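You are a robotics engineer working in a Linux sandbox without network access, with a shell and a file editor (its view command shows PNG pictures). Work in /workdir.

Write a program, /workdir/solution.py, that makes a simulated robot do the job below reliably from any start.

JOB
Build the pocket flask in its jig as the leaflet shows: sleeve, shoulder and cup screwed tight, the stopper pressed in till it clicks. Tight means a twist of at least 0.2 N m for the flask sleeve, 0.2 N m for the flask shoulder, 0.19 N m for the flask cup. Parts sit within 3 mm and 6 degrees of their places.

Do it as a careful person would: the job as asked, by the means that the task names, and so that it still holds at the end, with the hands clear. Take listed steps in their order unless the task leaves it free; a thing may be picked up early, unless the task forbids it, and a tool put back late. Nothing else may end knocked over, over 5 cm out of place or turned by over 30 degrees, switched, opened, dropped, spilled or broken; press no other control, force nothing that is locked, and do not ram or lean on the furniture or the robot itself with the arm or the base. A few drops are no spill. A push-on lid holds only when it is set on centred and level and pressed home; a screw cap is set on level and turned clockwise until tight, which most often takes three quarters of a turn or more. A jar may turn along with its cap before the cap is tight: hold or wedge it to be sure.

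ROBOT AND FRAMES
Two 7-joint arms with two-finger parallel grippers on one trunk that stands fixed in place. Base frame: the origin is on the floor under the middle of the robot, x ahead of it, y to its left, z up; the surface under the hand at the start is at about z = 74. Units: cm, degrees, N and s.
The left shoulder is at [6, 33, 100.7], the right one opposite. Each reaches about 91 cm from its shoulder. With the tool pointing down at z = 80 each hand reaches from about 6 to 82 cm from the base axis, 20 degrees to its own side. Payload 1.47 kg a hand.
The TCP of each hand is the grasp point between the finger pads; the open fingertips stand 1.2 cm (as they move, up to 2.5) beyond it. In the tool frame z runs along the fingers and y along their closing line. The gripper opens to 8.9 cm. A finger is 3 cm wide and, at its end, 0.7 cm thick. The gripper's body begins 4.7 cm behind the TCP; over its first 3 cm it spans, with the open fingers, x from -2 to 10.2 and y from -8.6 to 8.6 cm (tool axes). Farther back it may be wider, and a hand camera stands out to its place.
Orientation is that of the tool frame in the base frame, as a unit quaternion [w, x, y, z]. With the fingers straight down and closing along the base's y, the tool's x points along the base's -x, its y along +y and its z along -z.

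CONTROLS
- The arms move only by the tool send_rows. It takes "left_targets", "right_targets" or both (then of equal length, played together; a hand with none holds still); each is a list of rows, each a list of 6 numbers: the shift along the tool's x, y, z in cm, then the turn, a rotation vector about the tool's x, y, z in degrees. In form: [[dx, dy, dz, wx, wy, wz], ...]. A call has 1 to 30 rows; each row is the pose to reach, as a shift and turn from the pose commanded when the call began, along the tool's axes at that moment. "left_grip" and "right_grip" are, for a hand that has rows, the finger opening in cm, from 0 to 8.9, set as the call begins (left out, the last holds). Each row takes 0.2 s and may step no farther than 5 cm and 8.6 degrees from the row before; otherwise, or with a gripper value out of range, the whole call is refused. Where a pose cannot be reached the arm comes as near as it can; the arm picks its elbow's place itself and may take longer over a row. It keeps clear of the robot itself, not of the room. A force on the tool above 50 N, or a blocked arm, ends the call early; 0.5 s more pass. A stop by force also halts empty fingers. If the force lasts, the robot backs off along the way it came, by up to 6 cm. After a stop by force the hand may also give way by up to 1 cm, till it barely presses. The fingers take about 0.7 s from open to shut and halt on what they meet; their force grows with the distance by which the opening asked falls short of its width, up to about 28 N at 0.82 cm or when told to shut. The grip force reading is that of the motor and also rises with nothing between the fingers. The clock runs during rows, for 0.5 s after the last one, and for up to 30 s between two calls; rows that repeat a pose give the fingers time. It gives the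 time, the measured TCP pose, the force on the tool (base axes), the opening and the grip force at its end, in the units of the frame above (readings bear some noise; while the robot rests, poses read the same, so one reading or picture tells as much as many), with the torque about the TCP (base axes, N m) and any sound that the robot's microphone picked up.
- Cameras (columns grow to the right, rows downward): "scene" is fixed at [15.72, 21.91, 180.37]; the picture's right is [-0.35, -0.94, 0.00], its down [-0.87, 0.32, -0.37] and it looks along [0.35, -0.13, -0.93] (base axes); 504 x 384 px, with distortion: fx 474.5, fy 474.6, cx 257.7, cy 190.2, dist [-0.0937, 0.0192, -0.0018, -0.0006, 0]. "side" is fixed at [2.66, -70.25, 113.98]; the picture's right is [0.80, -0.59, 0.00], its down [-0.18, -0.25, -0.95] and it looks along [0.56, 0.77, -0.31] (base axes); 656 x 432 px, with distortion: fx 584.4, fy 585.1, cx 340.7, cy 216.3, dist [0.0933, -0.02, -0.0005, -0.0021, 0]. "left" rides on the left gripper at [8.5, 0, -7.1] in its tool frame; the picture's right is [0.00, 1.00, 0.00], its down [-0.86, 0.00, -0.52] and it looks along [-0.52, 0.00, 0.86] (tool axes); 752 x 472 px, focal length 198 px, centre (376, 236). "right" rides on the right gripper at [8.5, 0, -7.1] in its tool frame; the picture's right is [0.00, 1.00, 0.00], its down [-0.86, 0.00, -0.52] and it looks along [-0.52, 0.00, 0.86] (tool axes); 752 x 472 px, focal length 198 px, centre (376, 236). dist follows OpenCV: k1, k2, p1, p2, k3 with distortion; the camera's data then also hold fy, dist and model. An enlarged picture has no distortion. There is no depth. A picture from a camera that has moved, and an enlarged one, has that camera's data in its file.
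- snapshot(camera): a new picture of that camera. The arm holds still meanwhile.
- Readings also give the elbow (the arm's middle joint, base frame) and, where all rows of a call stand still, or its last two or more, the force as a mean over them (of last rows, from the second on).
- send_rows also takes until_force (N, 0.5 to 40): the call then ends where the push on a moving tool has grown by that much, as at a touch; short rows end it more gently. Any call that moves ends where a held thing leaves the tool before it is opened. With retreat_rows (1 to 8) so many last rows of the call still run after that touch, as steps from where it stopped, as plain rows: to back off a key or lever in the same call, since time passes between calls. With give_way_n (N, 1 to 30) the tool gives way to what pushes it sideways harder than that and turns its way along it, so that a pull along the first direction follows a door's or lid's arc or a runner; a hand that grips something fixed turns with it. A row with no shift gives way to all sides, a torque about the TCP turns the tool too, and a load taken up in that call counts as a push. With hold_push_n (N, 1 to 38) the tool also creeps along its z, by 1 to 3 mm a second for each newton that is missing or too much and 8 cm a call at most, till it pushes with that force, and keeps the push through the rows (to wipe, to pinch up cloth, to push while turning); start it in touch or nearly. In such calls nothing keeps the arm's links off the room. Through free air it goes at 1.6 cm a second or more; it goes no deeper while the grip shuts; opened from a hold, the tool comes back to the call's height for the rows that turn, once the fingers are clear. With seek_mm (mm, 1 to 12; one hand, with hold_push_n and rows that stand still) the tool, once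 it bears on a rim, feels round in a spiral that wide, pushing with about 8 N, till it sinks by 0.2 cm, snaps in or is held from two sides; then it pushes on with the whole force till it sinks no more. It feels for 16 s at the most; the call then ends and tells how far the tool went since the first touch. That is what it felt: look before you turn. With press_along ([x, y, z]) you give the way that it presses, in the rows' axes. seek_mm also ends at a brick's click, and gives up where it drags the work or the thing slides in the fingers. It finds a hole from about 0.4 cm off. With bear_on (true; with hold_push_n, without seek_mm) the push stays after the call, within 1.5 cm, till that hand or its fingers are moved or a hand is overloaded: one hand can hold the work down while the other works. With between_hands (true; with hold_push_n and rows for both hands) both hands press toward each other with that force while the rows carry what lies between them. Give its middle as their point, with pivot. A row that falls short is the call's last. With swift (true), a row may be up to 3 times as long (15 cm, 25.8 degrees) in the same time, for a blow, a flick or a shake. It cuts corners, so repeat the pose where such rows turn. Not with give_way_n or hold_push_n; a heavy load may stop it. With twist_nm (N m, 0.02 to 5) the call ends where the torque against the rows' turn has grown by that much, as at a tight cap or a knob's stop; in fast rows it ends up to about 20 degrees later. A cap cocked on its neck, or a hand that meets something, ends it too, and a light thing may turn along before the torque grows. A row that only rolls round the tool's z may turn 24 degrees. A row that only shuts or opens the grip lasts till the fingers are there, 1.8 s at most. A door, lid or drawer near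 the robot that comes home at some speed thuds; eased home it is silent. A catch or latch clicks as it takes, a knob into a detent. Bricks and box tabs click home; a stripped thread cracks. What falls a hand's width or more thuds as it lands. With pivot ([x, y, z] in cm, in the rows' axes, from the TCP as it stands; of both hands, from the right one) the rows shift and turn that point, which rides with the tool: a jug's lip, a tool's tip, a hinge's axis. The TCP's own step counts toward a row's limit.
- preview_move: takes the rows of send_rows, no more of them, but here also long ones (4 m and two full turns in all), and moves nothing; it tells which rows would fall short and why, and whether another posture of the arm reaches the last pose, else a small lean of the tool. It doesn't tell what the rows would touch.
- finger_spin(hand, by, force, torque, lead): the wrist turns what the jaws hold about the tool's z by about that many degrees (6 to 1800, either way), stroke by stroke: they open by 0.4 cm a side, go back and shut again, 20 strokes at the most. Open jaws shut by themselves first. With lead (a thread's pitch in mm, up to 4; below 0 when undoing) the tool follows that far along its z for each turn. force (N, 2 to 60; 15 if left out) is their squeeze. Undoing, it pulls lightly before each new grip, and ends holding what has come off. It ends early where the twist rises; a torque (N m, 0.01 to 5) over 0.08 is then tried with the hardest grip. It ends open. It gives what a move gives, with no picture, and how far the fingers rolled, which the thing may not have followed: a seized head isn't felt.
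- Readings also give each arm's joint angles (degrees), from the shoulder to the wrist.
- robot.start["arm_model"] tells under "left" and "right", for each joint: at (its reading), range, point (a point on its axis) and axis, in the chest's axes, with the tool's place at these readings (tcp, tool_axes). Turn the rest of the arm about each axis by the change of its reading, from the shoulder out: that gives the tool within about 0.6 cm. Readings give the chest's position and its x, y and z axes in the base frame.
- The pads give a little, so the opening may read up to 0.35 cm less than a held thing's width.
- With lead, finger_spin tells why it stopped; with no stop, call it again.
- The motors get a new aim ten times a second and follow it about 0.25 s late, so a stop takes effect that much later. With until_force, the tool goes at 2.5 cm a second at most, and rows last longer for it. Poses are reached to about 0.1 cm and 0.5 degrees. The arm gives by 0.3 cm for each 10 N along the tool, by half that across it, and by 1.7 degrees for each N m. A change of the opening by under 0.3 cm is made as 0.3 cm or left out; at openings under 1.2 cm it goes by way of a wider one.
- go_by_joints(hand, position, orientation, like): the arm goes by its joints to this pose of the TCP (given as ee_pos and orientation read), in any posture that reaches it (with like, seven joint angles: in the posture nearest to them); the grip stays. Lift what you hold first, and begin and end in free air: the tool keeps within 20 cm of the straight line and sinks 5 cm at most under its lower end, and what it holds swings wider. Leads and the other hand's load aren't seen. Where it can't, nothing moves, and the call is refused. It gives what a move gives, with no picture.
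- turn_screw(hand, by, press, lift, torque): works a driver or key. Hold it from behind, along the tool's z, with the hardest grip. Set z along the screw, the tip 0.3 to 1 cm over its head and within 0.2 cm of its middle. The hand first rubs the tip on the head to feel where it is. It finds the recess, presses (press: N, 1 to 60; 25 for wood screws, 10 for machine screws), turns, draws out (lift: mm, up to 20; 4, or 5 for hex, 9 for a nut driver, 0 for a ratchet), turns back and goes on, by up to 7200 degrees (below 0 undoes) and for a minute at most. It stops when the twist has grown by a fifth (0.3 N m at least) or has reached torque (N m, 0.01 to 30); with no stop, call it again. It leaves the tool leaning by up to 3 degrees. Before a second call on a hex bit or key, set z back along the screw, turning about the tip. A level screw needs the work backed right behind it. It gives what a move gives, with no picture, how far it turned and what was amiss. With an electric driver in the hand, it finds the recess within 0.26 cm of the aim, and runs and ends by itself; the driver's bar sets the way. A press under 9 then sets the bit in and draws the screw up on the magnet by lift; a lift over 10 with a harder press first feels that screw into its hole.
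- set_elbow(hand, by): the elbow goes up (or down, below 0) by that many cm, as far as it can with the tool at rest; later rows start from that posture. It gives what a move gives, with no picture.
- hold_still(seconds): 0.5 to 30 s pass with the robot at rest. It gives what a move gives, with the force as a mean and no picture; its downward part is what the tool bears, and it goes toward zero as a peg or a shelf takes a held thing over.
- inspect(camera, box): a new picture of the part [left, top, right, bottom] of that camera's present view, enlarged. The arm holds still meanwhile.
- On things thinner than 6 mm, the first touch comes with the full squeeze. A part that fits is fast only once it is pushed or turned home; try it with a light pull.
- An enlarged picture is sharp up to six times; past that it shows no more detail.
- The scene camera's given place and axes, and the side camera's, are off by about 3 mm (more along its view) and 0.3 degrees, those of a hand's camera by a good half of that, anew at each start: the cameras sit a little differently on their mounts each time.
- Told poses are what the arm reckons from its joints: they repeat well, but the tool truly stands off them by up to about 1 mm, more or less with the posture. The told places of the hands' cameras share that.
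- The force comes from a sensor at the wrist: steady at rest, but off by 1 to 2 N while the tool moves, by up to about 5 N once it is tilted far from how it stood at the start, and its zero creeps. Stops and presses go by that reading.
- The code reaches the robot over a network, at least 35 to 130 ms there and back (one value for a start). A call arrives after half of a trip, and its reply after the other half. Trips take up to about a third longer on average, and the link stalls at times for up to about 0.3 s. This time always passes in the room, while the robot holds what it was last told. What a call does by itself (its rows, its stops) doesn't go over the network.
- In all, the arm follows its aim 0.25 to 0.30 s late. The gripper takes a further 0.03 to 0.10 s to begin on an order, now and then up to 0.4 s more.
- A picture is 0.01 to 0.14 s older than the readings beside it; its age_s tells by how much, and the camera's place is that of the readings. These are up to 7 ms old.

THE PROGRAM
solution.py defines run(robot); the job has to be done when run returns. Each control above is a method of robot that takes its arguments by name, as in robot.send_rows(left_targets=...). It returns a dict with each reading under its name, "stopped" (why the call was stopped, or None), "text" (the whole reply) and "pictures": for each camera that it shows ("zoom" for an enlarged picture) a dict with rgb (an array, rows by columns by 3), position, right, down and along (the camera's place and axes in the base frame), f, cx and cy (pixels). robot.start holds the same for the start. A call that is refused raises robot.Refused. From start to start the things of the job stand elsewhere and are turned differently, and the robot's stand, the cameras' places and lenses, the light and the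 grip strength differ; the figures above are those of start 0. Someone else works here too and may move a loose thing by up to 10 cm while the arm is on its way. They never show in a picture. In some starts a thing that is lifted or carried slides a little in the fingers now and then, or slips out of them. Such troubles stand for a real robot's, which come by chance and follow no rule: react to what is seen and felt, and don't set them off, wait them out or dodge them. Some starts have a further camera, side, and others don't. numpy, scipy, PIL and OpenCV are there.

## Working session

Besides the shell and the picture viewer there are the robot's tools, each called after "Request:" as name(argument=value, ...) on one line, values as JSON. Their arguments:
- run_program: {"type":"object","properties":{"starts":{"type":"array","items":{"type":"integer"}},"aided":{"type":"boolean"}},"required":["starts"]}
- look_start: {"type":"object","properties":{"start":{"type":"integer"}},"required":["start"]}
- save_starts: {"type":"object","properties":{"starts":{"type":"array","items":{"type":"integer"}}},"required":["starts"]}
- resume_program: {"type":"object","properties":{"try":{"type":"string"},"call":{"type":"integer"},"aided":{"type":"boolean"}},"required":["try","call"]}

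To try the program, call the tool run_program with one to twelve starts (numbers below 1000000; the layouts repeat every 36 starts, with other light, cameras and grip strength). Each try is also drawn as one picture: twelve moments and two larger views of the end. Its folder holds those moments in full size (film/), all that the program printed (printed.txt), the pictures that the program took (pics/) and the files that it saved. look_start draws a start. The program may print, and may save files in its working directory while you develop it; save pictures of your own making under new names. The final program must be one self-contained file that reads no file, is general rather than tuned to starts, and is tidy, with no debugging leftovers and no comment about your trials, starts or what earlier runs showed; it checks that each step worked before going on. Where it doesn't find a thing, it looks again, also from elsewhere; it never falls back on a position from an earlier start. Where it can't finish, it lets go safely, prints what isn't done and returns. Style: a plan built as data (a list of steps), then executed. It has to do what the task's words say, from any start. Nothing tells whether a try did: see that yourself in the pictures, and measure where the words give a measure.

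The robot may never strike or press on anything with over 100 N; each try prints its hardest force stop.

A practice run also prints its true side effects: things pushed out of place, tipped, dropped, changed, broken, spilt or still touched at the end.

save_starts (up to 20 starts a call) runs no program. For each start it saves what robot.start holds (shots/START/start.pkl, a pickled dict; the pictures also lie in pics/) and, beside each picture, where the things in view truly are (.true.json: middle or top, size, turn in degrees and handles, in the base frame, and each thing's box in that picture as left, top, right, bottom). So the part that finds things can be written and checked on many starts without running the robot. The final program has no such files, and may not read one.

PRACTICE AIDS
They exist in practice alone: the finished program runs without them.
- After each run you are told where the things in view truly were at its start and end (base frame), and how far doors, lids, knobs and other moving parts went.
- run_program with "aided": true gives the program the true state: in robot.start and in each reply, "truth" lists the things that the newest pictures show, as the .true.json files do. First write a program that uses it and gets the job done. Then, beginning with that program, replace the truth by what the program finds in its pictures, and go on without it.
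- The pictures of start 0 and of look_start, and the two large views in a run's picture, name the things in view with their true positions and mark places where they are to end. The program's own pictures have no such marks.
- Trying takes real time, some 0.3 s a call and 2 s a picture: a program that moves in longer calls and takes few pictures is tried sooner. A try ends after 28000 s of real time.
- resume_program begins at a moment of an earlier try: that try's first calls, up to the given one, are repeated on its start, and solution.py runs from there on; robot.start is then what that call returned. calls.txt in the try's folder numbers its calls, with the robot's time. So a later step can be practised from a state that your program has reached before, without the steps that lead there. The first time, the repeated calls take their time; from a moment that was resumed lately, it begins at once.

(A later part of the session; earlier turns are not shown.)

View /workdir/m.png

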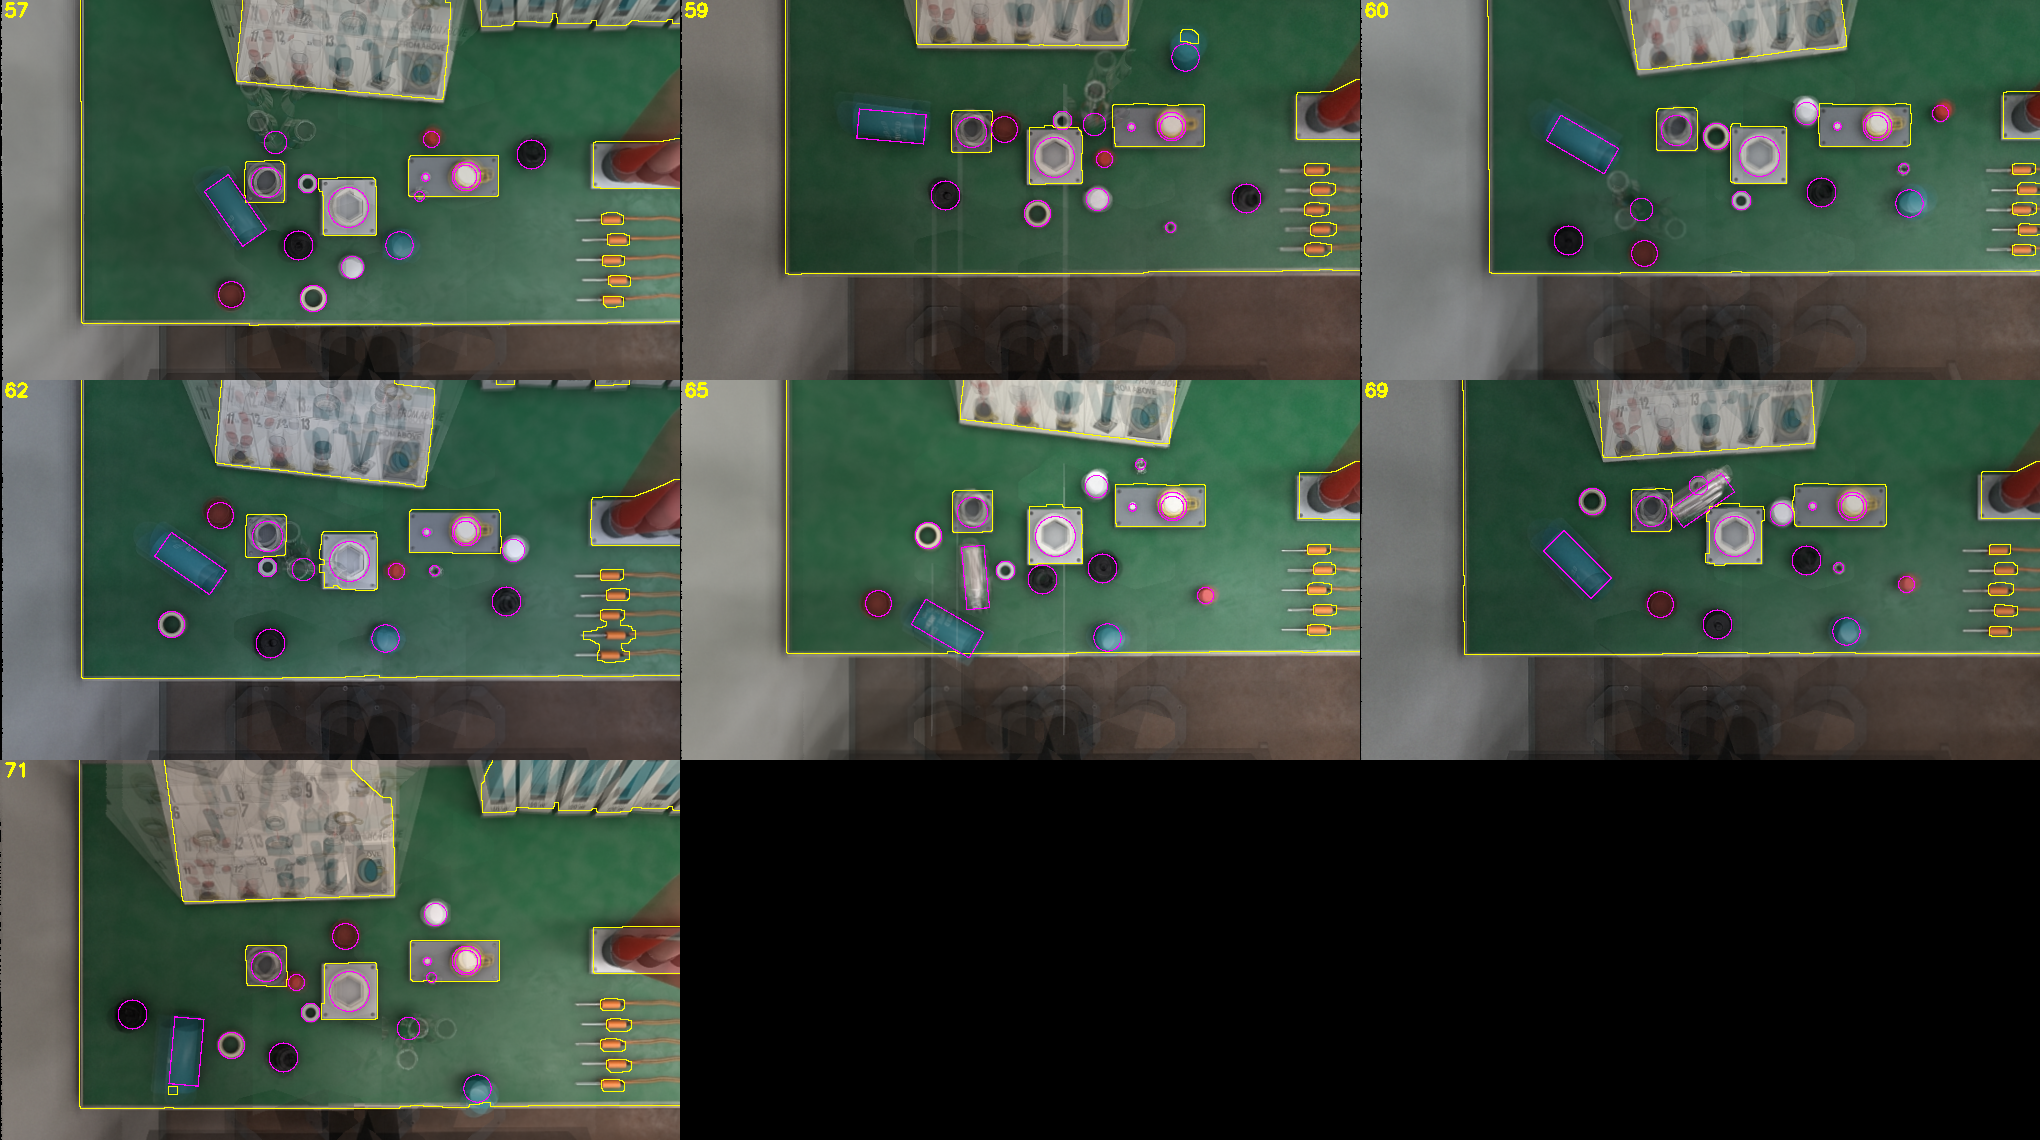

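```bash
cd /workdir; wc -l src/*.py dev/*.py; cat src/a_geom.py src/b_shapes.py
```

```text
    98 src/a_geom.py
   162 src/b_shapes.py
   151 src/c_fit.py
    75 src/d_bench.py
   175 src/e_survey.py
   220 src/f_arm.py
   169 src/g_ways.py
   369 src/h_work.py
    53 dev/base0.py
    47 dev/cal.py
     8 dev/cal2.py
    21 dev/col.py
    43 dev/e1.py
    43 dev/e2.py
   224 dev/e3.py
     9 dev/e4.py
    40 dev/e5.py
    15 dev/e6.py
     4 dev/e7.py
    12 dev/ends.py
    21 dev/err.py
    20 dev/fit0.py
    57 dev/fit1.py
    45 dev/hooks.py
    43 dev/kin.py
    25 dev/lib.py
    56 dev/mock.py
    13 dev/mont.py
     7 dev/notes.py
    16 dev/ov.py
    28 dev/prof.py
    29 dev/rz.py
    12 dev/sk.py
     6 dev/sk2.py
    17 dev/spy.py
     8 dev/sv.py
    13 dev/t1.py
    26 dev/t2.py
    17 dev/t3.py
     7 dev/t4.py
    12 dev/t5.py
    17 dev/t6.py
    20 dev/t7.py
    21 dev/t8.py
    13 dev/t9.py
     7 dev/tr.py
    14 dev/tr2.py
    12 dev/v1.py
    15 dev/v2.py
    21 dev/v3.py
    14 dev/v4.py
    23 dev/v5.py
     7 dev/v6.py
  2600 total
"""Builds the pocket flask in its jig, in the leaflet's order. Units: cm, degrees, N, N m."""
from dataclasses import dataclass, field
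from functools import cached_property
from itertools import product

import cv2
import numpy as np
from scipy import ndimage
from scipy.optimize import least_squares
from scipy.spatial.transform import Rotation

X, Y, Z = np.eye(3)
BENCH = 74.0


class Trouble(Exception):
    """A step did not go as meant; it may be tried again."""


# ---------------------------------------------------------------- geometry

def turn(vector):
    """Rotation matrix of a rotation vector in degrees."""
    return cv2.Rodrigues(np.radians(np.array(vector, float)))[0]


def unit(v):
    return v / np.maximum(np.linalg.norm(v, axis=-1, keepdims=True), 1e-9)


def wrap(angle, period=360):
    return (angle + period / 2) % period - period / 2


def heading(v):
    return float(np.degrees(np.arctan2(v[1], v[0])))


def angle_between(a, b):
    return float(np.degrees(np.arccos(np.clip(unit(a) @ unit(b), -1, 1))))


def span(reach, step):
    """Even steps from -reach to reach, with zero among them."""
    return step * np.arange(-int(reach / step), int(reach / step) + 1)


def compass(count):
    """So many level directions, evenly spread."""
    angles = np.linspace(0, 2 * np.pi, count, endpoint=False)
    return np.c_[np.cos(angles), np.sin(angles), np.zeros(count)]


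@dataclass(frozen=True, eq=False)
class Pose:
    p: np.ndarray
    R: np.ndarray = field(default_factory=lambda: np.eye(3))

    def __call__(self, points):
        return np.asarray(points, float) @ self.R.T + self.p

    def __matmul__(self, other):
        return Pose(self(other.p), self.R @ other.R)

    @property
    def inverse(self):
        return Pose(-self.p @ self.R, self.R.T)

    @property
    def axis(self):
        return self.R[:, 2]

    def shifted(self, by):
        return Pose(self.p + by, self.R)

    def turned(self, vector, about):
        rotation = turn(vector)
        return Pose(about + rotation @ (self.p - about), rotation @ self.R)


@dataclass(frozen=True, eq=False)
class Stance:
    """A tool pose: fingers down, turned by yaw, then swung toward the camera's side by tilt."""
    p: np.ndarray
    yaw: float
    tilt: float = 0.0

    @cached_property
    def pose(self):
        return Pose(self.p, turn(self.yaw * Z) @ np.diag([-1.0, 1.0, -1.0]) @ turn(self.tilt * Y))

    def shifted(self, by):
        return Stance(self.p + by, self.yaw, self.tilt)

    def at_height(self, z):
        return self.shifted((z - self.p[2]) * Z)


# ---------------------------------------------------------------- the things on the bench

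@dataclass(eq=False)
class Shape:
    """A turned body. Its frame has the origin in the middle of its underside and z up."""
    name: str
    colour: tuple
    section: list           # closed half section as (radius, height) corners
    rims: list              # the corners that show as edges in a picture
    walls: list = ()        # pairs of corners whose surface shows as an outline
    lines: list = ()        # straight edges, as pairs of points

    @cached_property
    def radius(self):
        return max(r for r, _ in self.section)

    @cached_property
    def height(self):
        return max(z for _, z in self.section)

    @property
    def long(self):
        return self.height > 3 * self.radius

    @cached_property
    def _filled(self):
        grid = np.zeros((int(self.height * 50) + 5, int(self.radius * 50) + 3), np.uint8)
        cv2.fillPoly(grid, [np.int32(np.round(np.array(self.section) * 50 + [0, 2]))], 1)
        return cv2.erode(grid, np.ones((3, 3), np.uint8)) > 0

    def middle(self, pose):
        return pose([0, 0, self.height / 2])

    def top(self, pose):
        """The height of its highest point."""
        up = min(abs(pose.axis[2]), 1)
        return self.middle(pose)[2] + up * self.height / 2 + np.sqrt(1 - up ** 2) * self.radius

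    def distance(self, points):
        """How far points in its frame are from the cylinder round it; below 0 inside."""
        out = np.hypot(points[..., 0], points[..., 1]) - self.radius
        up = np.abs(points[..., 2] - self.height / 2) - self.height / 2
        return np.hypot(np.maximum(out, 0), np.maximum(up, 0)) + np.minimum(np.maximum(out, up), 0)

    def hides(self, points, eye):
        """Which of the points this body hides from the eye, both given in its frame."""
        along = np.arange(0.12, np.hypot(2 * self.radius, self.height), 0.05)
        ray = points[:, None] + along[:, None] * unit(eye - points)[:, None]
        rows, columns = self._filled.shape
        row = np.clip(np.round(ray[..., 2] * 50).astype(int) + 2, 0, rows - 1)
        column = np.minimum(np.round(np.hypot(ray[..., 0], ray[..., 1]) * 50).astype(int), columns - 1)
        return self._filled[row, column].any(1)

    def edges(self, eye, gap=0.15):
        """Points and directions of the edges that show from the eye, in the body's frame."""
        points, ways, lines = [], [], list(self.lines)
        for r, z in self.rims:
            outward = compass(max(32, int(2 * np.pi * r / gap)))
            points.append(r * outward + z * Z)
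            ways.append(np.cross(Z, outward))
        for (r0, z0), (r1, z1) in self.walls:
            cosine = (r0 + (eye[2] - z0) * (r1 - r0) / (z1 - z0)) / max(np.hypot(*eye[:2]), 1e-6)
            if abs(cosine) < 0.95:
                for a in np.arctan2(eye[1], eye[0]) + np.arccos(cosine) * np.array([-1, 1]):
                    lines.append([(r * np.cos(a), r * np.sin(a), z) for r, z in ((r0, z0), (r1, z1))])
        for a, b in np.array(lines, float):
            count = max(2, int(np.linalg.norm(b - a) / gap))
            points.append(a + np.linspace(0.1, 0.9, count)[:, None] * (b - a))
            ways.append(np.tile(unit(b - a), (count, 1)))
        points, ways = np.concatenate(points), np.concatenate(ways)
        shown = ~self.hides(points, eye)
        return points[shown], ways[shown]

    def skin(self, eye):
        """Points of the surface that face the eye, in the body's frame."""
        corners, points = np.array(self.section), []
        for a, b in zip(corners, np.roll(corners, -1, axis=0)):
            (dr, dz), count = unit(b - a), int(np.linalg.norm(b - a) + 0.87)
            for r, z in a + np.outer((np.arange(count) + 0.5) / count, b - a):
                outward = compass(int(6 * r) + 4)
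                points.append((r * outward + z * Z)[(dz * outward - dr * Z) @ unit(eye) > 0.6])
        points = np.concatenate(points)
        return points[~self.hides(points, eye)]


def hexagon(radius, z):
    corners = radius * compass(6) + z * Z
    return list(zip(corners, np.roll(corners, 1, axis=0)))


BLACK, STEEL, WHITE, TEAL = (22, 23, 24), (115, 118, 115), (195, 195, 195), (50, 112, 125)

JIG = Shape(
    "jig", WHITE,
    section=[(0, 0), (3.99, 0), (3.99, 2.0), (2.97, 2.0), (2.97, 1.2), (0, 1.2)],
    rims=[(3.99, 2.0)], lines=hexagon(2.955, 2.0))
STAND = Shape(
    "round stand", WHITE,
    section=[(0, 0), (3.03, 0), (3.03, 2.8), (2.45, 2.8), (2.45, 0.8), (0, 0.8)],
    rims=[(3.03, 2.8), (2.45, 2.8)])
BOSS = Shape("boss for the carrying ring", WHITE, section=[(0, 0), (2.25, 0), (2.25, 2.8), (0, 2.8)], rims=[(2.25, 2.8)])
PEG = Shape("peg", WHITE, section=[(0, 0), (0.75, 0), (0.75, 1.6), (0, 1.6)], rims=[(0.75, 1.6)])
FIXTURES = [JIG, STAND, BOSS, PEG]

FOOT = Shape(
    "flask foot", BLACK,
    section=[(0, 0), (2.48, 0), (2.48, 0.9), (2.88, 0.9), (2.88, 2.2), (2.62, 2.2), (2.62, 3.1), (2.55, 3.2),
             (2.41, 3.2), (2.32, 2.95), (2.32, 1.63), (0.76, 1.63), (0.76, 2.4), (0.55, 2.7), (0, 2.7)],
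    rims=[(2.88, 2.2), (2.55, 3.2), (2.41, 3.2), (2.32, 1.63), (0.55, 2.7)])
FOOT_HEXAGON = Shape("foot's hexagon", BLACK, FOOT.section, rims=[], lines=hexagon(2.86, 0.1))
SPRING = Shape(
    "foot spring", STEEL,
    section=[(0.84, 0), (0.98, 0), (0.98, 1.6), (0.84, 1.6)],
    rims=[(0.85, 1.53), (0.95, 1.53), (0.95, 0.2)], walls=[((0.95, 0), (0.95, 1.6))])
CUSHION = Shape(
    "liner cushion", (90, 40, 37),
    section=[(0, 0), (2.26, 0), (2.26, 0.6), (2.59, 0.6), (2.59, 2.2), (2.39, 2.2), (2.33, 0.8), (0, 0.8)],
    rims=[(2.585, 2.2), (2.39, 2.2), (2.59, 0.6)], walls=[((2.59, 0.6), (2.59, 2.2))])
LINER = Shape(
    "glass liner", STEEL,
    section=[(0, 0), (1.9, 0), (2.26, 0.7), (2.26, 9.77), (1.48, 10.8), (1.48, 12.36), (1.33, 12.5), (1.27, 12.5),
             (1.12, 12.36), (1.12, 9), (0, 9)],
    rims=[(1.48, 12.36), (1.12, 12.36), (2.26, 9.77), (2.26, 0.7)],
    walls=[((2.26, 0.7), (2.26, 9.77)), ((2.26, 9.77), (1.48, 10.8)), ((1.48, 10.8), (1.48, 12.36))])
SPACER = Shape(
    "spacer ring", (175, 170, 155),
    section=[(2.35, 0), (2.62, 0), (2.62, 0.85), (2.445, 1.2), (1.8, 1.2), (1.8, 0.7)],
    rims=[(2.445, 1.2), (1.8, 1.2), (2.62, 0.85), (2.62, 0)])
SLEEVE = Shape(
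    "flask sleeve", TEAL,
    section=[(2.8, 0), (2.92, 0), (2.92, 13.3), (2.885, 13.4), (2.67, 13.4), (2.67, 0.3)],
    rims=[(2.885, 13.4), (2.67, 13.4), (2.92, 0.05), (2.8, 0)], walls=[((2.92, 0), (2.92, 13.3))])
SEAL = Shape(
    "neck seal", WHITE,
    section=[(1.55, 0), (1.85, 0), (1.85, 0.8), (1.75, 0.9), (1.08, 0.9), (1.08, 0.6), (1.55, 0.6)],
    rims=[(1.85, 0.8), (1.75, 0.9), (1.08, 0.9), (1.85, 0.05)])
SHOULDER = Shape(
    "flask shoulder", BLACK,
    section=[(2.3, 0), (2.65, 0), (2.65, 0.7), (2.88, 0.7), (2.88, 1.55), (2.69, 1.83), (2.37, 1.83), (2.37, 3.3),
             (2.28, 3.4), (1.94, 3.4), (1.94, 3.9), (1.83, 4.0), (1.34, 4.0), (1.23, 3.9), (1.23, 1.8), (2.3, 1.2)],
    rims=[(2.88, 1.55), (2.69, 1.83), (2.28, 3.4), (1.94, 3.9), (1.83, 4.0), (1.34, 4.0), (1.23, 3.9)])
RING = Shape(
    "carrying ring", (175, 150, 70),
    section=[(2.4, 0), (2.87, 0), (2.87, 0.6), (2.4, 0.6)],
    rims=[(2.87, 0.6), (2.4, 0.6)],
    lines=[((2.9, y, 0.3), (4.2, y, 0.3)) for y in (-1.07, -0.66, 0.66, 1.07)]
    + [((x, -0.5, 0.3), (x, 0.5, 0.3)) for x in (4.52, 4.9)])
STOPPER = Shape(
    "flask stopper", (175, 56, 52),
    section=[(0, 0), (1.18, 0), (1.18, 1.2), (1.6, 1.2), (1.6, 2.48), (1.47, 2.6), (0, 2.6)],
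    rims=[(1.6, 2.48), (1.47, 2.6), (1.6, 1.2)], walls=[((1.6, 1.2), (1.6, 2.48))])
BEAKER = Shape(
    "inner beaker", WHITE,
    section=[(2.05, 0), (2.21, 0), (2.21, 2.35), (2.11, 2.6), (0, 2.6), (0, 2.4), (2.05, 2.4)],
    rims=[(2.11, 2.6), (2.21, 0.1)], walls=[((2.21, 0), (2.21, 2.35))])
CUP = Shape(
    "flask cup", TEAL,
    section=[(2.45, 0), (2.73, 0), (2.73, 3.65), (2.615, 4.0), (0, 4.0), (0, 3.8), (2.45, 3.8)],
    rims=[(2.615, 4.0), (2.73, 0.15)], walls=[((2.73, 0), (2.73, 3.65))])
PARTS = [FOOT, SPRING, CUSHION, LINER, SPACER, SLEEVE, SEAL, SHOULDER, RING, STOPPER, BEAKER, CUP]
```

```bash
cd /workdir; cat src/c_fit.py src/d_bench.py
```

```text
# ---------------------------------------------------------------- measuring in a picture

CAMERA_AT = np.array([8.5, 0.0, -7.1])
CAMERA_AXES = np.array([[0, 1, 0], [-0.8562, 0, -0.5166], [-0.5166, 0, 0.8562]])
FOCAL, MIDDLE = 198.3, np.array([376.0, 236.0])


def tip_reach(opening):
    """How far the fingertips stand beyond the TCP."""
    return float(np.interp(opening, [2, 3, 4, 5, 6, 7, 8, 8.9], [2.54, 2.52, 2.44, 2.32, 2.15, 1.93, 1.63, 1.26]))


def hand_boxes(opening):
    """The gripper as boxes (low corner, high corner) in the tool frame, without the camera."""
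    y, tip = opening / 2, tip_reach(opening)
    finger = [((-1.5, y, tip - 4.2), (1.5, y + 0.7, tip)),
              ((-0.7, y, tip - 4.2), (0.7, y + 1.45, tip - 1.0)),
              ((-1.5, y, -4.7), (1.5, y + 2.2, tip - 3.9)),
              ((-0.8, y, tip - 6.5), (0.8, y + 3.6, tip - 5.0)),
              ((-0.8, y, -9.0), (0.8, 5.7 + opening / 2.9, tip - 6.2))]
    other = [((a[0], -b[1], a[2]), (b[0], -a[1], b[2])) for a, b in finger]
    body = [((-2.1, -5.1, -7.7), (2.1, 5.1, -4.7)), ((-2.9, -5.1, -11.0), (2.9, 5.1, -7.7)),
            ((-5.8, -1.8, -11.7), (0, 1.8, -7.9))]
    return np.array(finger + other + body, float)


def sample(image, uv, outside=0):
    uv = np.asarray(uv, np.float32)
    return cv2.remap(image, uv[..., 0], uv[..., 1], cv2.INTER_LINEAR, borderValue=outside)


class Picture:
    """A picture from a hand's camera, with the pose of that hand."""

    def __init__(self, shot, tcp, opening, mount=CAMERA_AT):
        axes = np.array([shot["right"], shot["down"], shot["along"]], float)
        self.axes = Rotation.from_matrix(axes).as_matrix()
        self.tool = Pose(np.array(tcp, float), self.axes.T @ CAMERA_AXES)
        self.eye = self.tool(mount)
        self.rgb, self.f, self.middle = shot["rgb"], shot["f"], np.array([shot["cx"], shot["cy"]])
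        self.opening = opening
        self._slopes = {}

    def project(self, points):
        local = (points - self.eye) @ self.axes.T
        return self.middle + self.f * local[..., :2] / np.maximum(local[..., 2:], 0.1)

    def shows(self, points):
        """Which points lie within the frame and not behind the hand."""
        uv = self.project(points)
        inside = ((uv > 4) & (uv < np.array(self.rgb.shape[1::-1]) - 5)).all(-1)
        ray = self.tool.inverse(points) - CAMERA_AT
        ray = np.where(np.abs(ray) < 1e-6, 1e-6, ray)
        for low, high in hand_boxes(self.opening):
            a, b = (low - 0.1 - CAMERA_AT) / ray, (high + 0.1 - CAMERA_AT) / ray
            inside &= np.minimum(a, b).max(-1) > np.minimum(np.maximum(a, b).min(-1), 1)
        return inside

    def slopes(self, blur):
        """Colour gradients along columns and rows, on a scale that favours neither dark nor light."""
        if blur not in self._slopes:
            level = np.log(cv2.GaussianBlur(self.rgb.astype(np.float32), (0, 0), blur) + 25)
            self._slopes[blur] = [cv2.Sobel(level, cv2.CV_32F, dx, 1 - dx, scale=blur / 8) for dx in (1, 0)]
        return self._slopes[blur]

    def edge_strength(self, uv, normals, blur):
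        """The gradient across edges with these normals, less what runs along them."""
        gx, gy = (sample(g, uv) for g in self.slopes(blur))
        nx, ny = normals[..., :1], normals[..., 1:]
        across, along = np.linalg.norm(gx * nx + gy * ny, axis=-1), np.linalg.norm(gx * ny - gy * nx, axis=-1)
        return np.maximum(across - 1.5 * along, 0)

    def outline(self, shape, pose, others=(), gap=0.15):
        """The shape's edge points that show (in its frame), with their normals in the picture."""
        points, ways = shape.edges(pose.inverse(self.eye), gap)
        shown = self.shows(pose(points))
        for other, place in others:
            shown &= ~other.hides(place.inverse(pose(points)), place.inverse(self.eye))
        points, ways = points[shown], ways[shown]
        along = unit(self.project(pose(points + 0.01 * ways)) - self.project(pose(points)))
        return points, along[:, ::-1] * [1, -1]


@dataclass
class Fit:
    pose: Pose
    match: float            # share of the expected edges that were found in their place


def search(picture, shape, pose, shifts, turns=((0, 0, 0),), step=0.1, others=()):
    """The best of these shifts and turns (about the shape's middle) of a pose, and its score."""
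    middle = shape.middle(pose)
    blur = max(1.0, round(step * picture.f / np.linalg.norm(middle - picture.eye)) / 2)
    best, best_score = pose, 0.0
    for vector in turns:
        turned = pose.turned(vector, middle)
        points, normals = picture.outline(shape, turned, others, gap=0.3)
        if len(points) < 12:
            continue
        strength = picture.edge_strength(picture.project(turned(points) + shifts[:, None]), normals, blur)
        scores = (strength / (strength + 0.04)).mean(1)
        if scores.max() > best_score:
            best, best_score = turned.shifted(shifts[scores.argmax()]), float(scores.max())
    return best, best_score


def refine(pictures, shape, pose, slides, pivots=(), others=(), reach=0.14):
    """Draws a pose onto the edges. Slides and pivots are the ways it may move, each as long as its doubt."""
    slides, pivots = np.reshape(slides, (-1, 3)), np.reshape(pivots, (-1, 3))
    middle = shape.middle(pose)

    def moved(x):
        return pose.turned(x[len(slides):] @ pivots, middle).shifted(x[:len(slides)] @ slides)

    def misses(x):
        at = moved(x)
        return np.concatenate([((picture.project(at(points)) - uv) * normals).sum(1) * scale
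                               for picture, points, uv, normals, scale in found])

    x = np.zeros(len(slides) + len(pivots))
    for width in (reach, 0.09, 0.06, 0.05):
        found, expected = [], 0
        for picture in pictures:
            points, normals = picture.outline(shape, moved(x), others)
            if len(points) < 12:
                continue
            scale = np.linalg.norm(middle - picture.eye) / picture.f
            offsets = span(max(width / scale, 2.0) + 0.5, 0.5)
            uv = picture.project(moved(x)(points))
            strength = picture.edge_strength(uv[:, None] + offsets[:, None] * normals[:, None], normals[:, None], 1.0)
            before, here, after = strength[:, :-2], strength[:, 1:-1], strength[:, 2:]
            peaks = (here >= before) & (here > after) & (here > 0.008)
            rank = peaks * here / (here + 0.02) / (1 + (offsets[1:-1] * scale / width * 1.5) ** 2)
            rows = np.flatnonzero(peaks.any(1))
            k = rank[rows].argmax(1)
            a, b, c = before[rows, k], here[rows, k], after[rows, k]
            offset = offsets[k + 1] + 0.25 * (a - c) / (a - 2 * b + c)
            found.append((picture, points[rows], uv[rows] + offset[:, None] * normals[rows], normals[rows], scale))
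            expected += len(points)
        if sum(len(entry[1]) for entry in found) < 12:
            return Fit(pose, 0.0)
        noise = width / 4
        x = least_squares(lambda x: np.r_[misses(x) / noise, x], x, loss="cauchy").x
    return Fit(moved(x), float((np.abs(misses(x)) < 0.03).sum() / expected))


def grid(*ways):
    """All sums of steps along the given (direction, reach, step)."""
    return np.array([sum(steps) for steps in product(*[np.outer(span(r, s), way) for way, r, s in ways])])


# ---------------------------------------------------------------- room for the hand

LEAFLET_SLOPE, LEAFLET_HEIGHT = np.radians(58), 27.0
CELL = 0.2                  # the bench is mapped in cells of this size, as far as the arms reach
CELLS = np.stack(np.meshgrid(np.arange(22, 98, CELL), np.arange(-62, 74, CELL), BENCH, indexing="ij"), -1)[:, :, 0]


def box_points(low, high, gap):
    """Points along the twelve edges of a box."""
    points = []
    for corner in product(*zip(low, high)):
        for k in np.flatnonzero(corner == low):
            count = int((high[k] - low[k]) / gap) + 2
            points.append(corner + np.outer(np.linspace(0, high[k] - low[k], count), np.eye(3)[k]))
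    return np.concatenate(points)


def hand_balls(opening):
    """The hand, its camera and the wrist as rows of x, y, z and radius in the tool frame."""
    boxes = list(hand_boxes(opening)) + [np.array([(6.9, -1.3, -9.5), (10.2, 1.3, -6.4)])]
    edges = np.concatenate([box_points(low, high, 0.8 if high[2] > 0 else 3.0) for low, high in boxes])
    edges = np.unique(edges.round(2), axis=0)
    round_ones = [(6.5, 0, -9.8, 0.9), (4.5, 0, -11.3, 0.9), (0, 0, -15, 5), (0, 0, -20, 5.5), (0, 0, -24.7, 7.5)]
    return np.r_[np.c_[edges, np.zeros(len(edges))], round_ones]


def load_balls(shape, grasp):
    """A held part, in the same form."""
    heights = np.linspace(0, shape.height, int(shape.height / 3) + 2)
    points = grasp([shape.radius * outward + z * Z for outward in compass(12) for z in heights])
    return np.c_[points, np.zeros(len(points))]


@dataclass
class Bench:
    """What is known to stand where."""
    things: dict = field(default_factory=dict)      # shape: pose
    wall: float = np.inf    # y of the wall on the left
    rack: float = -np.inf   # y at which the tall things on the right begin
    leaflet: float = np.inf     # x of the leaflet's foot
    flat: np.ndarray = None     # over CELLS: how far it is to the plates and to the bench's edge

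    @property
    def middle(self):
        return self.things[JIG].p[1] if JIG in self.things else 0.0

    def on_jig(self, shape):
        return shape in self.things and np.linalg.norm((self.things[shape].p - self.things[JIG].p)[:2]) < 2.5

    def within(self, arm, point):
        """Whether a point lies on this arm's side of the bench, so that the other arm is out of its way."""
        return arm.sign * (point[1] - self.middle) > -9

    def from_plates(self, points):
        return sample(self.flat, (points[..., 1::-1] - CELLS[0, 0, 1::-1]) / CELL) if self.flat is not None else np.inf

    def room(self, poses, balls, skip=(), doubt=0.0):
        """For each tool pose, the least distance of the balls from all things but those to skip.

        With doubt, the loose things count as if they might have been moved that far."""
        points = np.array([pose(balls[:, :3]) for pose in poses])
        x, y, z = points[..., 0], points[..., 1], points[..., 2] - BENCH
        gaps = [self.wall - 1.5 - y, np.maximum(y - self.rack, z - 21),
                np.maximum((self.leaflet - x) * np.sin(LEAFLET_SLOPE) + z * np.cos(LEAFLET_SLOPE), z - LEAFLET_HEIGHT),
                np.where(balls[:, 2] < -3, z - 1.2, np.inf),
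                np.hypot(self.from_plates(points), np.maximum(z - 1.2, 0) * 2) + 0.1]
        for shape, pose in self.things.items():
            if shape not in skip:
                gap = shape.distance(pose.inverse(points))
                if doubt and shape in PARTS and not self.on_jig(shape):
                    gap = np.maximum(gap - doubt, points[..., 2] - shape.top(pose))
                gaps.append(gap)
        return (np.min(gaps, axis=0) - balls[:, 3]).min(1)
```

```bash
cd /workdir; cat src/e_survey.py
```

```text
# ---------------------------------------------------------------- finding the things on the bench

LAYER = 0.4                 # the room over the bench is mapped in layers this far apart
ON_PLATE, ON_BOSS = 0.8, 1.95   # how high a part stands on a plate, and the carrying ring on its boss
BORDER = 40                 # cells added round a layer, so that it can be shifted


def likeness(rgb, colour):
    """How well each pixel agrees with a colour, from 0 to 1; its tint counts more than its brightness."""
    tint = np.log(np.array(colour, np.float32) + 12)
    off = np.log(rgb.astype(np.float32) + 12) - tint
    brighter = off.mean(-1)
    return np.exp(-off.var(-1) / (0.07 + 0.2 * tint.std()) ** 2 - (brighter / 0.9) ** 2)


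def edge_field(picture):
    """Edges as vectors along the bench, with their angle doubled so that both sides of an edge agree."""
    field = sum(slope * complex(*axis[:2]) for slope, axis in zip(picture.slopes(0.8), picture.axes))
    field = (field ** 2).sum(-1)
    field /= np.abs(field) + 0.05 ** 2
    return np.dstack([field.real, field.imag]).astype(np.float32)


class Overview:
    """Pictures from above, laid over each other at each height: only what truly lies at that height agrees."""

    def __init__(self, pictures):
        self.pictures = pictures
        rows, columns = np.indices(pictures[0].rgb.shape[:2])
        rays = unit(np.dstack([columns - MIDDLE[0], rows - MIDDLE[1], np.full(rows.shape, FOCAL)]))
        free = pictures[0].shows(pictures[0].eye + 40 * rays @ pictures[0].axes)
        self.weight = (ndimage.binary_erosion(free, iterations=4) * rays[..., 2] ** 3).astype(np.float32)
        self._seen, self._layers = {}, {}

    def flattened(self, images, height):
        """One image for each picture, each as it lies on the cells at this height over the bench."""
        corners = np.float32([(0, 0), (99, 0), (99, 99), (0, 99)])
        for picture, image in zip(self.pictures, images):
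            uv = picture.project(CELLS[0, 0] + np.c_[corners[:, ::-1] * CELL, [height] * 4])
            yield cv2.warpPerspective(image, cv2.getPerspectiveTransform(np.float32(uv), corners), CELLS.shape[1::-1])

    def layer(self, colour, k):
        """How well the k-th layer agrees with a colour, or with None its edges."""
        if colour not in self._seen:
            self._seen[colour] = [np.atleast_3d(likeness(picture.rgb, colour) if colour else edge_field(picture))
                                  * self.weight[..., None] for picture in self.pictures]
        if (colour, k) not in self._layers:
            weight = sum(self.flattened([self.weight] * len(self.pictures), k * LAYER)) + 0.1
            layer = np.atleast_3d(sum(self.flattened(self._seen[colour], k * LAYER))) / weight[..., None]
            self._layers[colour, k] = np.pad(layer, [(BORDER, BORDER)] * 2 + [(0, 0)]).transpose(2, 0, 1).copy()
        return self._layers[colour, k]

    def agreement(self, colour, points, factors):
        """For each cell, the mean over the points if they are placed there."""
        rows, columns = CELLS.shape[:2]
        total = np.zeros((rows, columns), np.float32)
        for (i, j, k), factor in zip(np.round(points / [CELL, CELL, LAYER]).astype(int) + [BORDER, BORDER, 0], factors):
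            for plane, share in zip(self.layer(colour, k), factor):
                total += np.float32(share) * plane[i:i + rows, j:j + columns]
        return total / max(len(points), 1)

    def score(self, shape, pose):
        """For each cell, how well the pictures show the shape there; the pose is counted from the cell."""
        eye = pose.inverse(500 * Z)
        points, ways = shape.edges(eye, gap=0.4)
        ways = ways @ pose.R.T
        level = np.abs(ways[:, 2]) < 0.7
        doubled = 2 * np.arctan2(ways[level, 1], ways[level, 0])
        edges = self.agreement(None, pose(points[level]), -np.c_[np.cos(doubled), np.sin(doubled)])
        skin = pose(shape.skin(eye))
        return np.maximum(edges, 0) * self.agreement(shape.colour, skin, np.ones((len(skin), 1)))

    @cached_property
    def covered(self):
        """The cells at which no picture shows the bare green mat."""
        greens = []
        for picture in self.pictures:
            red, green, blue = cv2.split(cv2.GaussianBlur(picture.rgb.astype(np.float32), (0, 0), 1))
            greens.append((green - np.maximum(red, blue)) / (green + 15) * (self.weight > 0))
        return ~patches(np.max(list(self.flattened(greens, 0)), axis=0) > 0.1, 1)


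def patches(mask, size):
    """What is left of a mask over the cells where a square of this size fits in."""
    return cv2.morphologyEx(mask.astype(np.uint8), cv2.MORPH_OPEN, np.ones([int(size / CELL) | 1] * 2, np.uint8)) > 0


def distance_to(mask):
    return (CELL * ndimage.distance_transform_edt(~mask)).astype(np.float32)


def footprint(shape, pose):
    """For each cell, its distance from the shape as seen from above."""
    return shape.distance(pose.inverse(CELLS + (shape.middle(pose)[2] - BENCH) * Z))


def resting_poses(shape, any_way):
    """The ways in which a shape may rest, counted from the point under its middle; the odd ones only with any_way."""
    axes = [turn(yaw * Z) for yaw in range(0, {RING: 360, JIG: 60}.get(shape, 1), 10)]
    if any_way or shape is SLEEVE:
        axes += [standing @ turn(180 * X) for standing in axes]
    if shape.long or (any_way and shape.height > 1.5):
        axes += [turn(yaw * Z) @ turn(90 * Y) for yaw in range(0, 180 if shape is SLEEVE else 360, 5 if shape.long else 15)]
    poses = [Pose(-R[:, 2] * shape.height / 2, R) for R in axes]
    return [pose.shifted(shape.top(pose) * Z) for pose in poses]


class Candidates:
    """For each cell, the pose in which a shape is best seen there, and its score."""

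    def __init__(self, overview, shape, plates, any_way):
        self.shape, self.poses = shape, []
        self.scores, self.choice = np.zeros(plates.shape, np.float32), np.zeros(plates.shape, int)
        for pose in resting_poses(shape, any_way):
            stands = pose.axis[2] > 0.7
            if shape in FIXTURES:
                places = [(0, plates)]
            elif stands:
                places = [(0, ~plates), (ON_BOSS if shape is RING else ON_PLATE, 0.7 * plates)]
            else:
                places = [(0, ~plates * (1 if shape.long else 0.7))]
            for height, chance in places:
                self.poses.append(pose.shifted(height * Z))
                scores = overview.score(shape, self.poses[-1]) * chance
                self.choice[scores > self.scores] = len(self.poses) - 1
                self.scores = np.maximum(self.scores, scores)

    def best(self):
        cell = np.unravel_index(self.scores.argmax(), self.scores.shape)
        return self.poses[self.choice[cell]].shifted(CELLS[cell])

    def rule_out(self, shape, pose):
        """No two things stand in one place, but for the ring on its boss."""
        if {shape, self.shape} != {RING, BOSS}:
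            self.scores[footprint(shape, pose) < self.shape.radius - 1.2] = 0


def read_bench(pictures, known, wanted=None, doubted=()):
    """Finds the things that are not known, the wanted one however it lies, and the bounds of the bench.

    Doubted are pairs of a shape and a place at which a closer look did not find it."""
    overview, things = Overview(pictures), dict(known)
    x, y, covered = CELLS[..., 0], CELLS[..., 1], overview.covered
    solid = patches(covered, 7)
    plates = ndimage.binary_fill_holes(~solid) & solid     # the rest reaches out of the map
    if solid.mean() > 0.8:
        raise Trouble("the bench does not show")
    beyond = solid & ~plates
    inside = distance_to(beyond) > 1.5
    searches = [Candidates(overview, shape, plates, shape is wanted) for shape in FIXTURES + PARTS if shape not in known]
    for candidates in searches:
        candidates.scores *= inside
        for shape, pose in known.items():
            candidates.rule_out(shape, pose)
        for shape, place in doubted:
            candidates.scores[(shape is candidates.shape) & (np.linalg.norm((CELLS - place)[..., :2], axis=-1) < 2.5)] /= 2
    while searches:
        surest = max(searches, key=lambda candidates: candidates.scores.max())
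        if surest.scores.max() < 0.08:
            break
        searches.remove(surest)
        things[surest.shape] = surest.best()
        survey_note(surest, things)
        for candidates in searches:
            candidates.rule_out(surest.shape, things[surest.shape])
    if JIG not in things:
        raise Trouble("the jig does not show")
    for shape, pose in things.items():
        if shape in PARTS:
            covered = covered & (footprint(shape, pose) > 0.5)
    ahead, left = (CELLS - things[JIG].p).transpose(2, 0, 1)[:2]
    return Bench(things, wall=y[patches(~covered, 4)].max(),
                 rack=y[beyond & (left < -35) & (np.abs(ahead) < 18)].max(initial=-np.inf),
                 leaflet=x[beyond & (ahead > 12) & (np.abs(left) < 25)].min(initial=np.inf),
                 flat=distance_to(solid | patches(covered, 1.4)))
```

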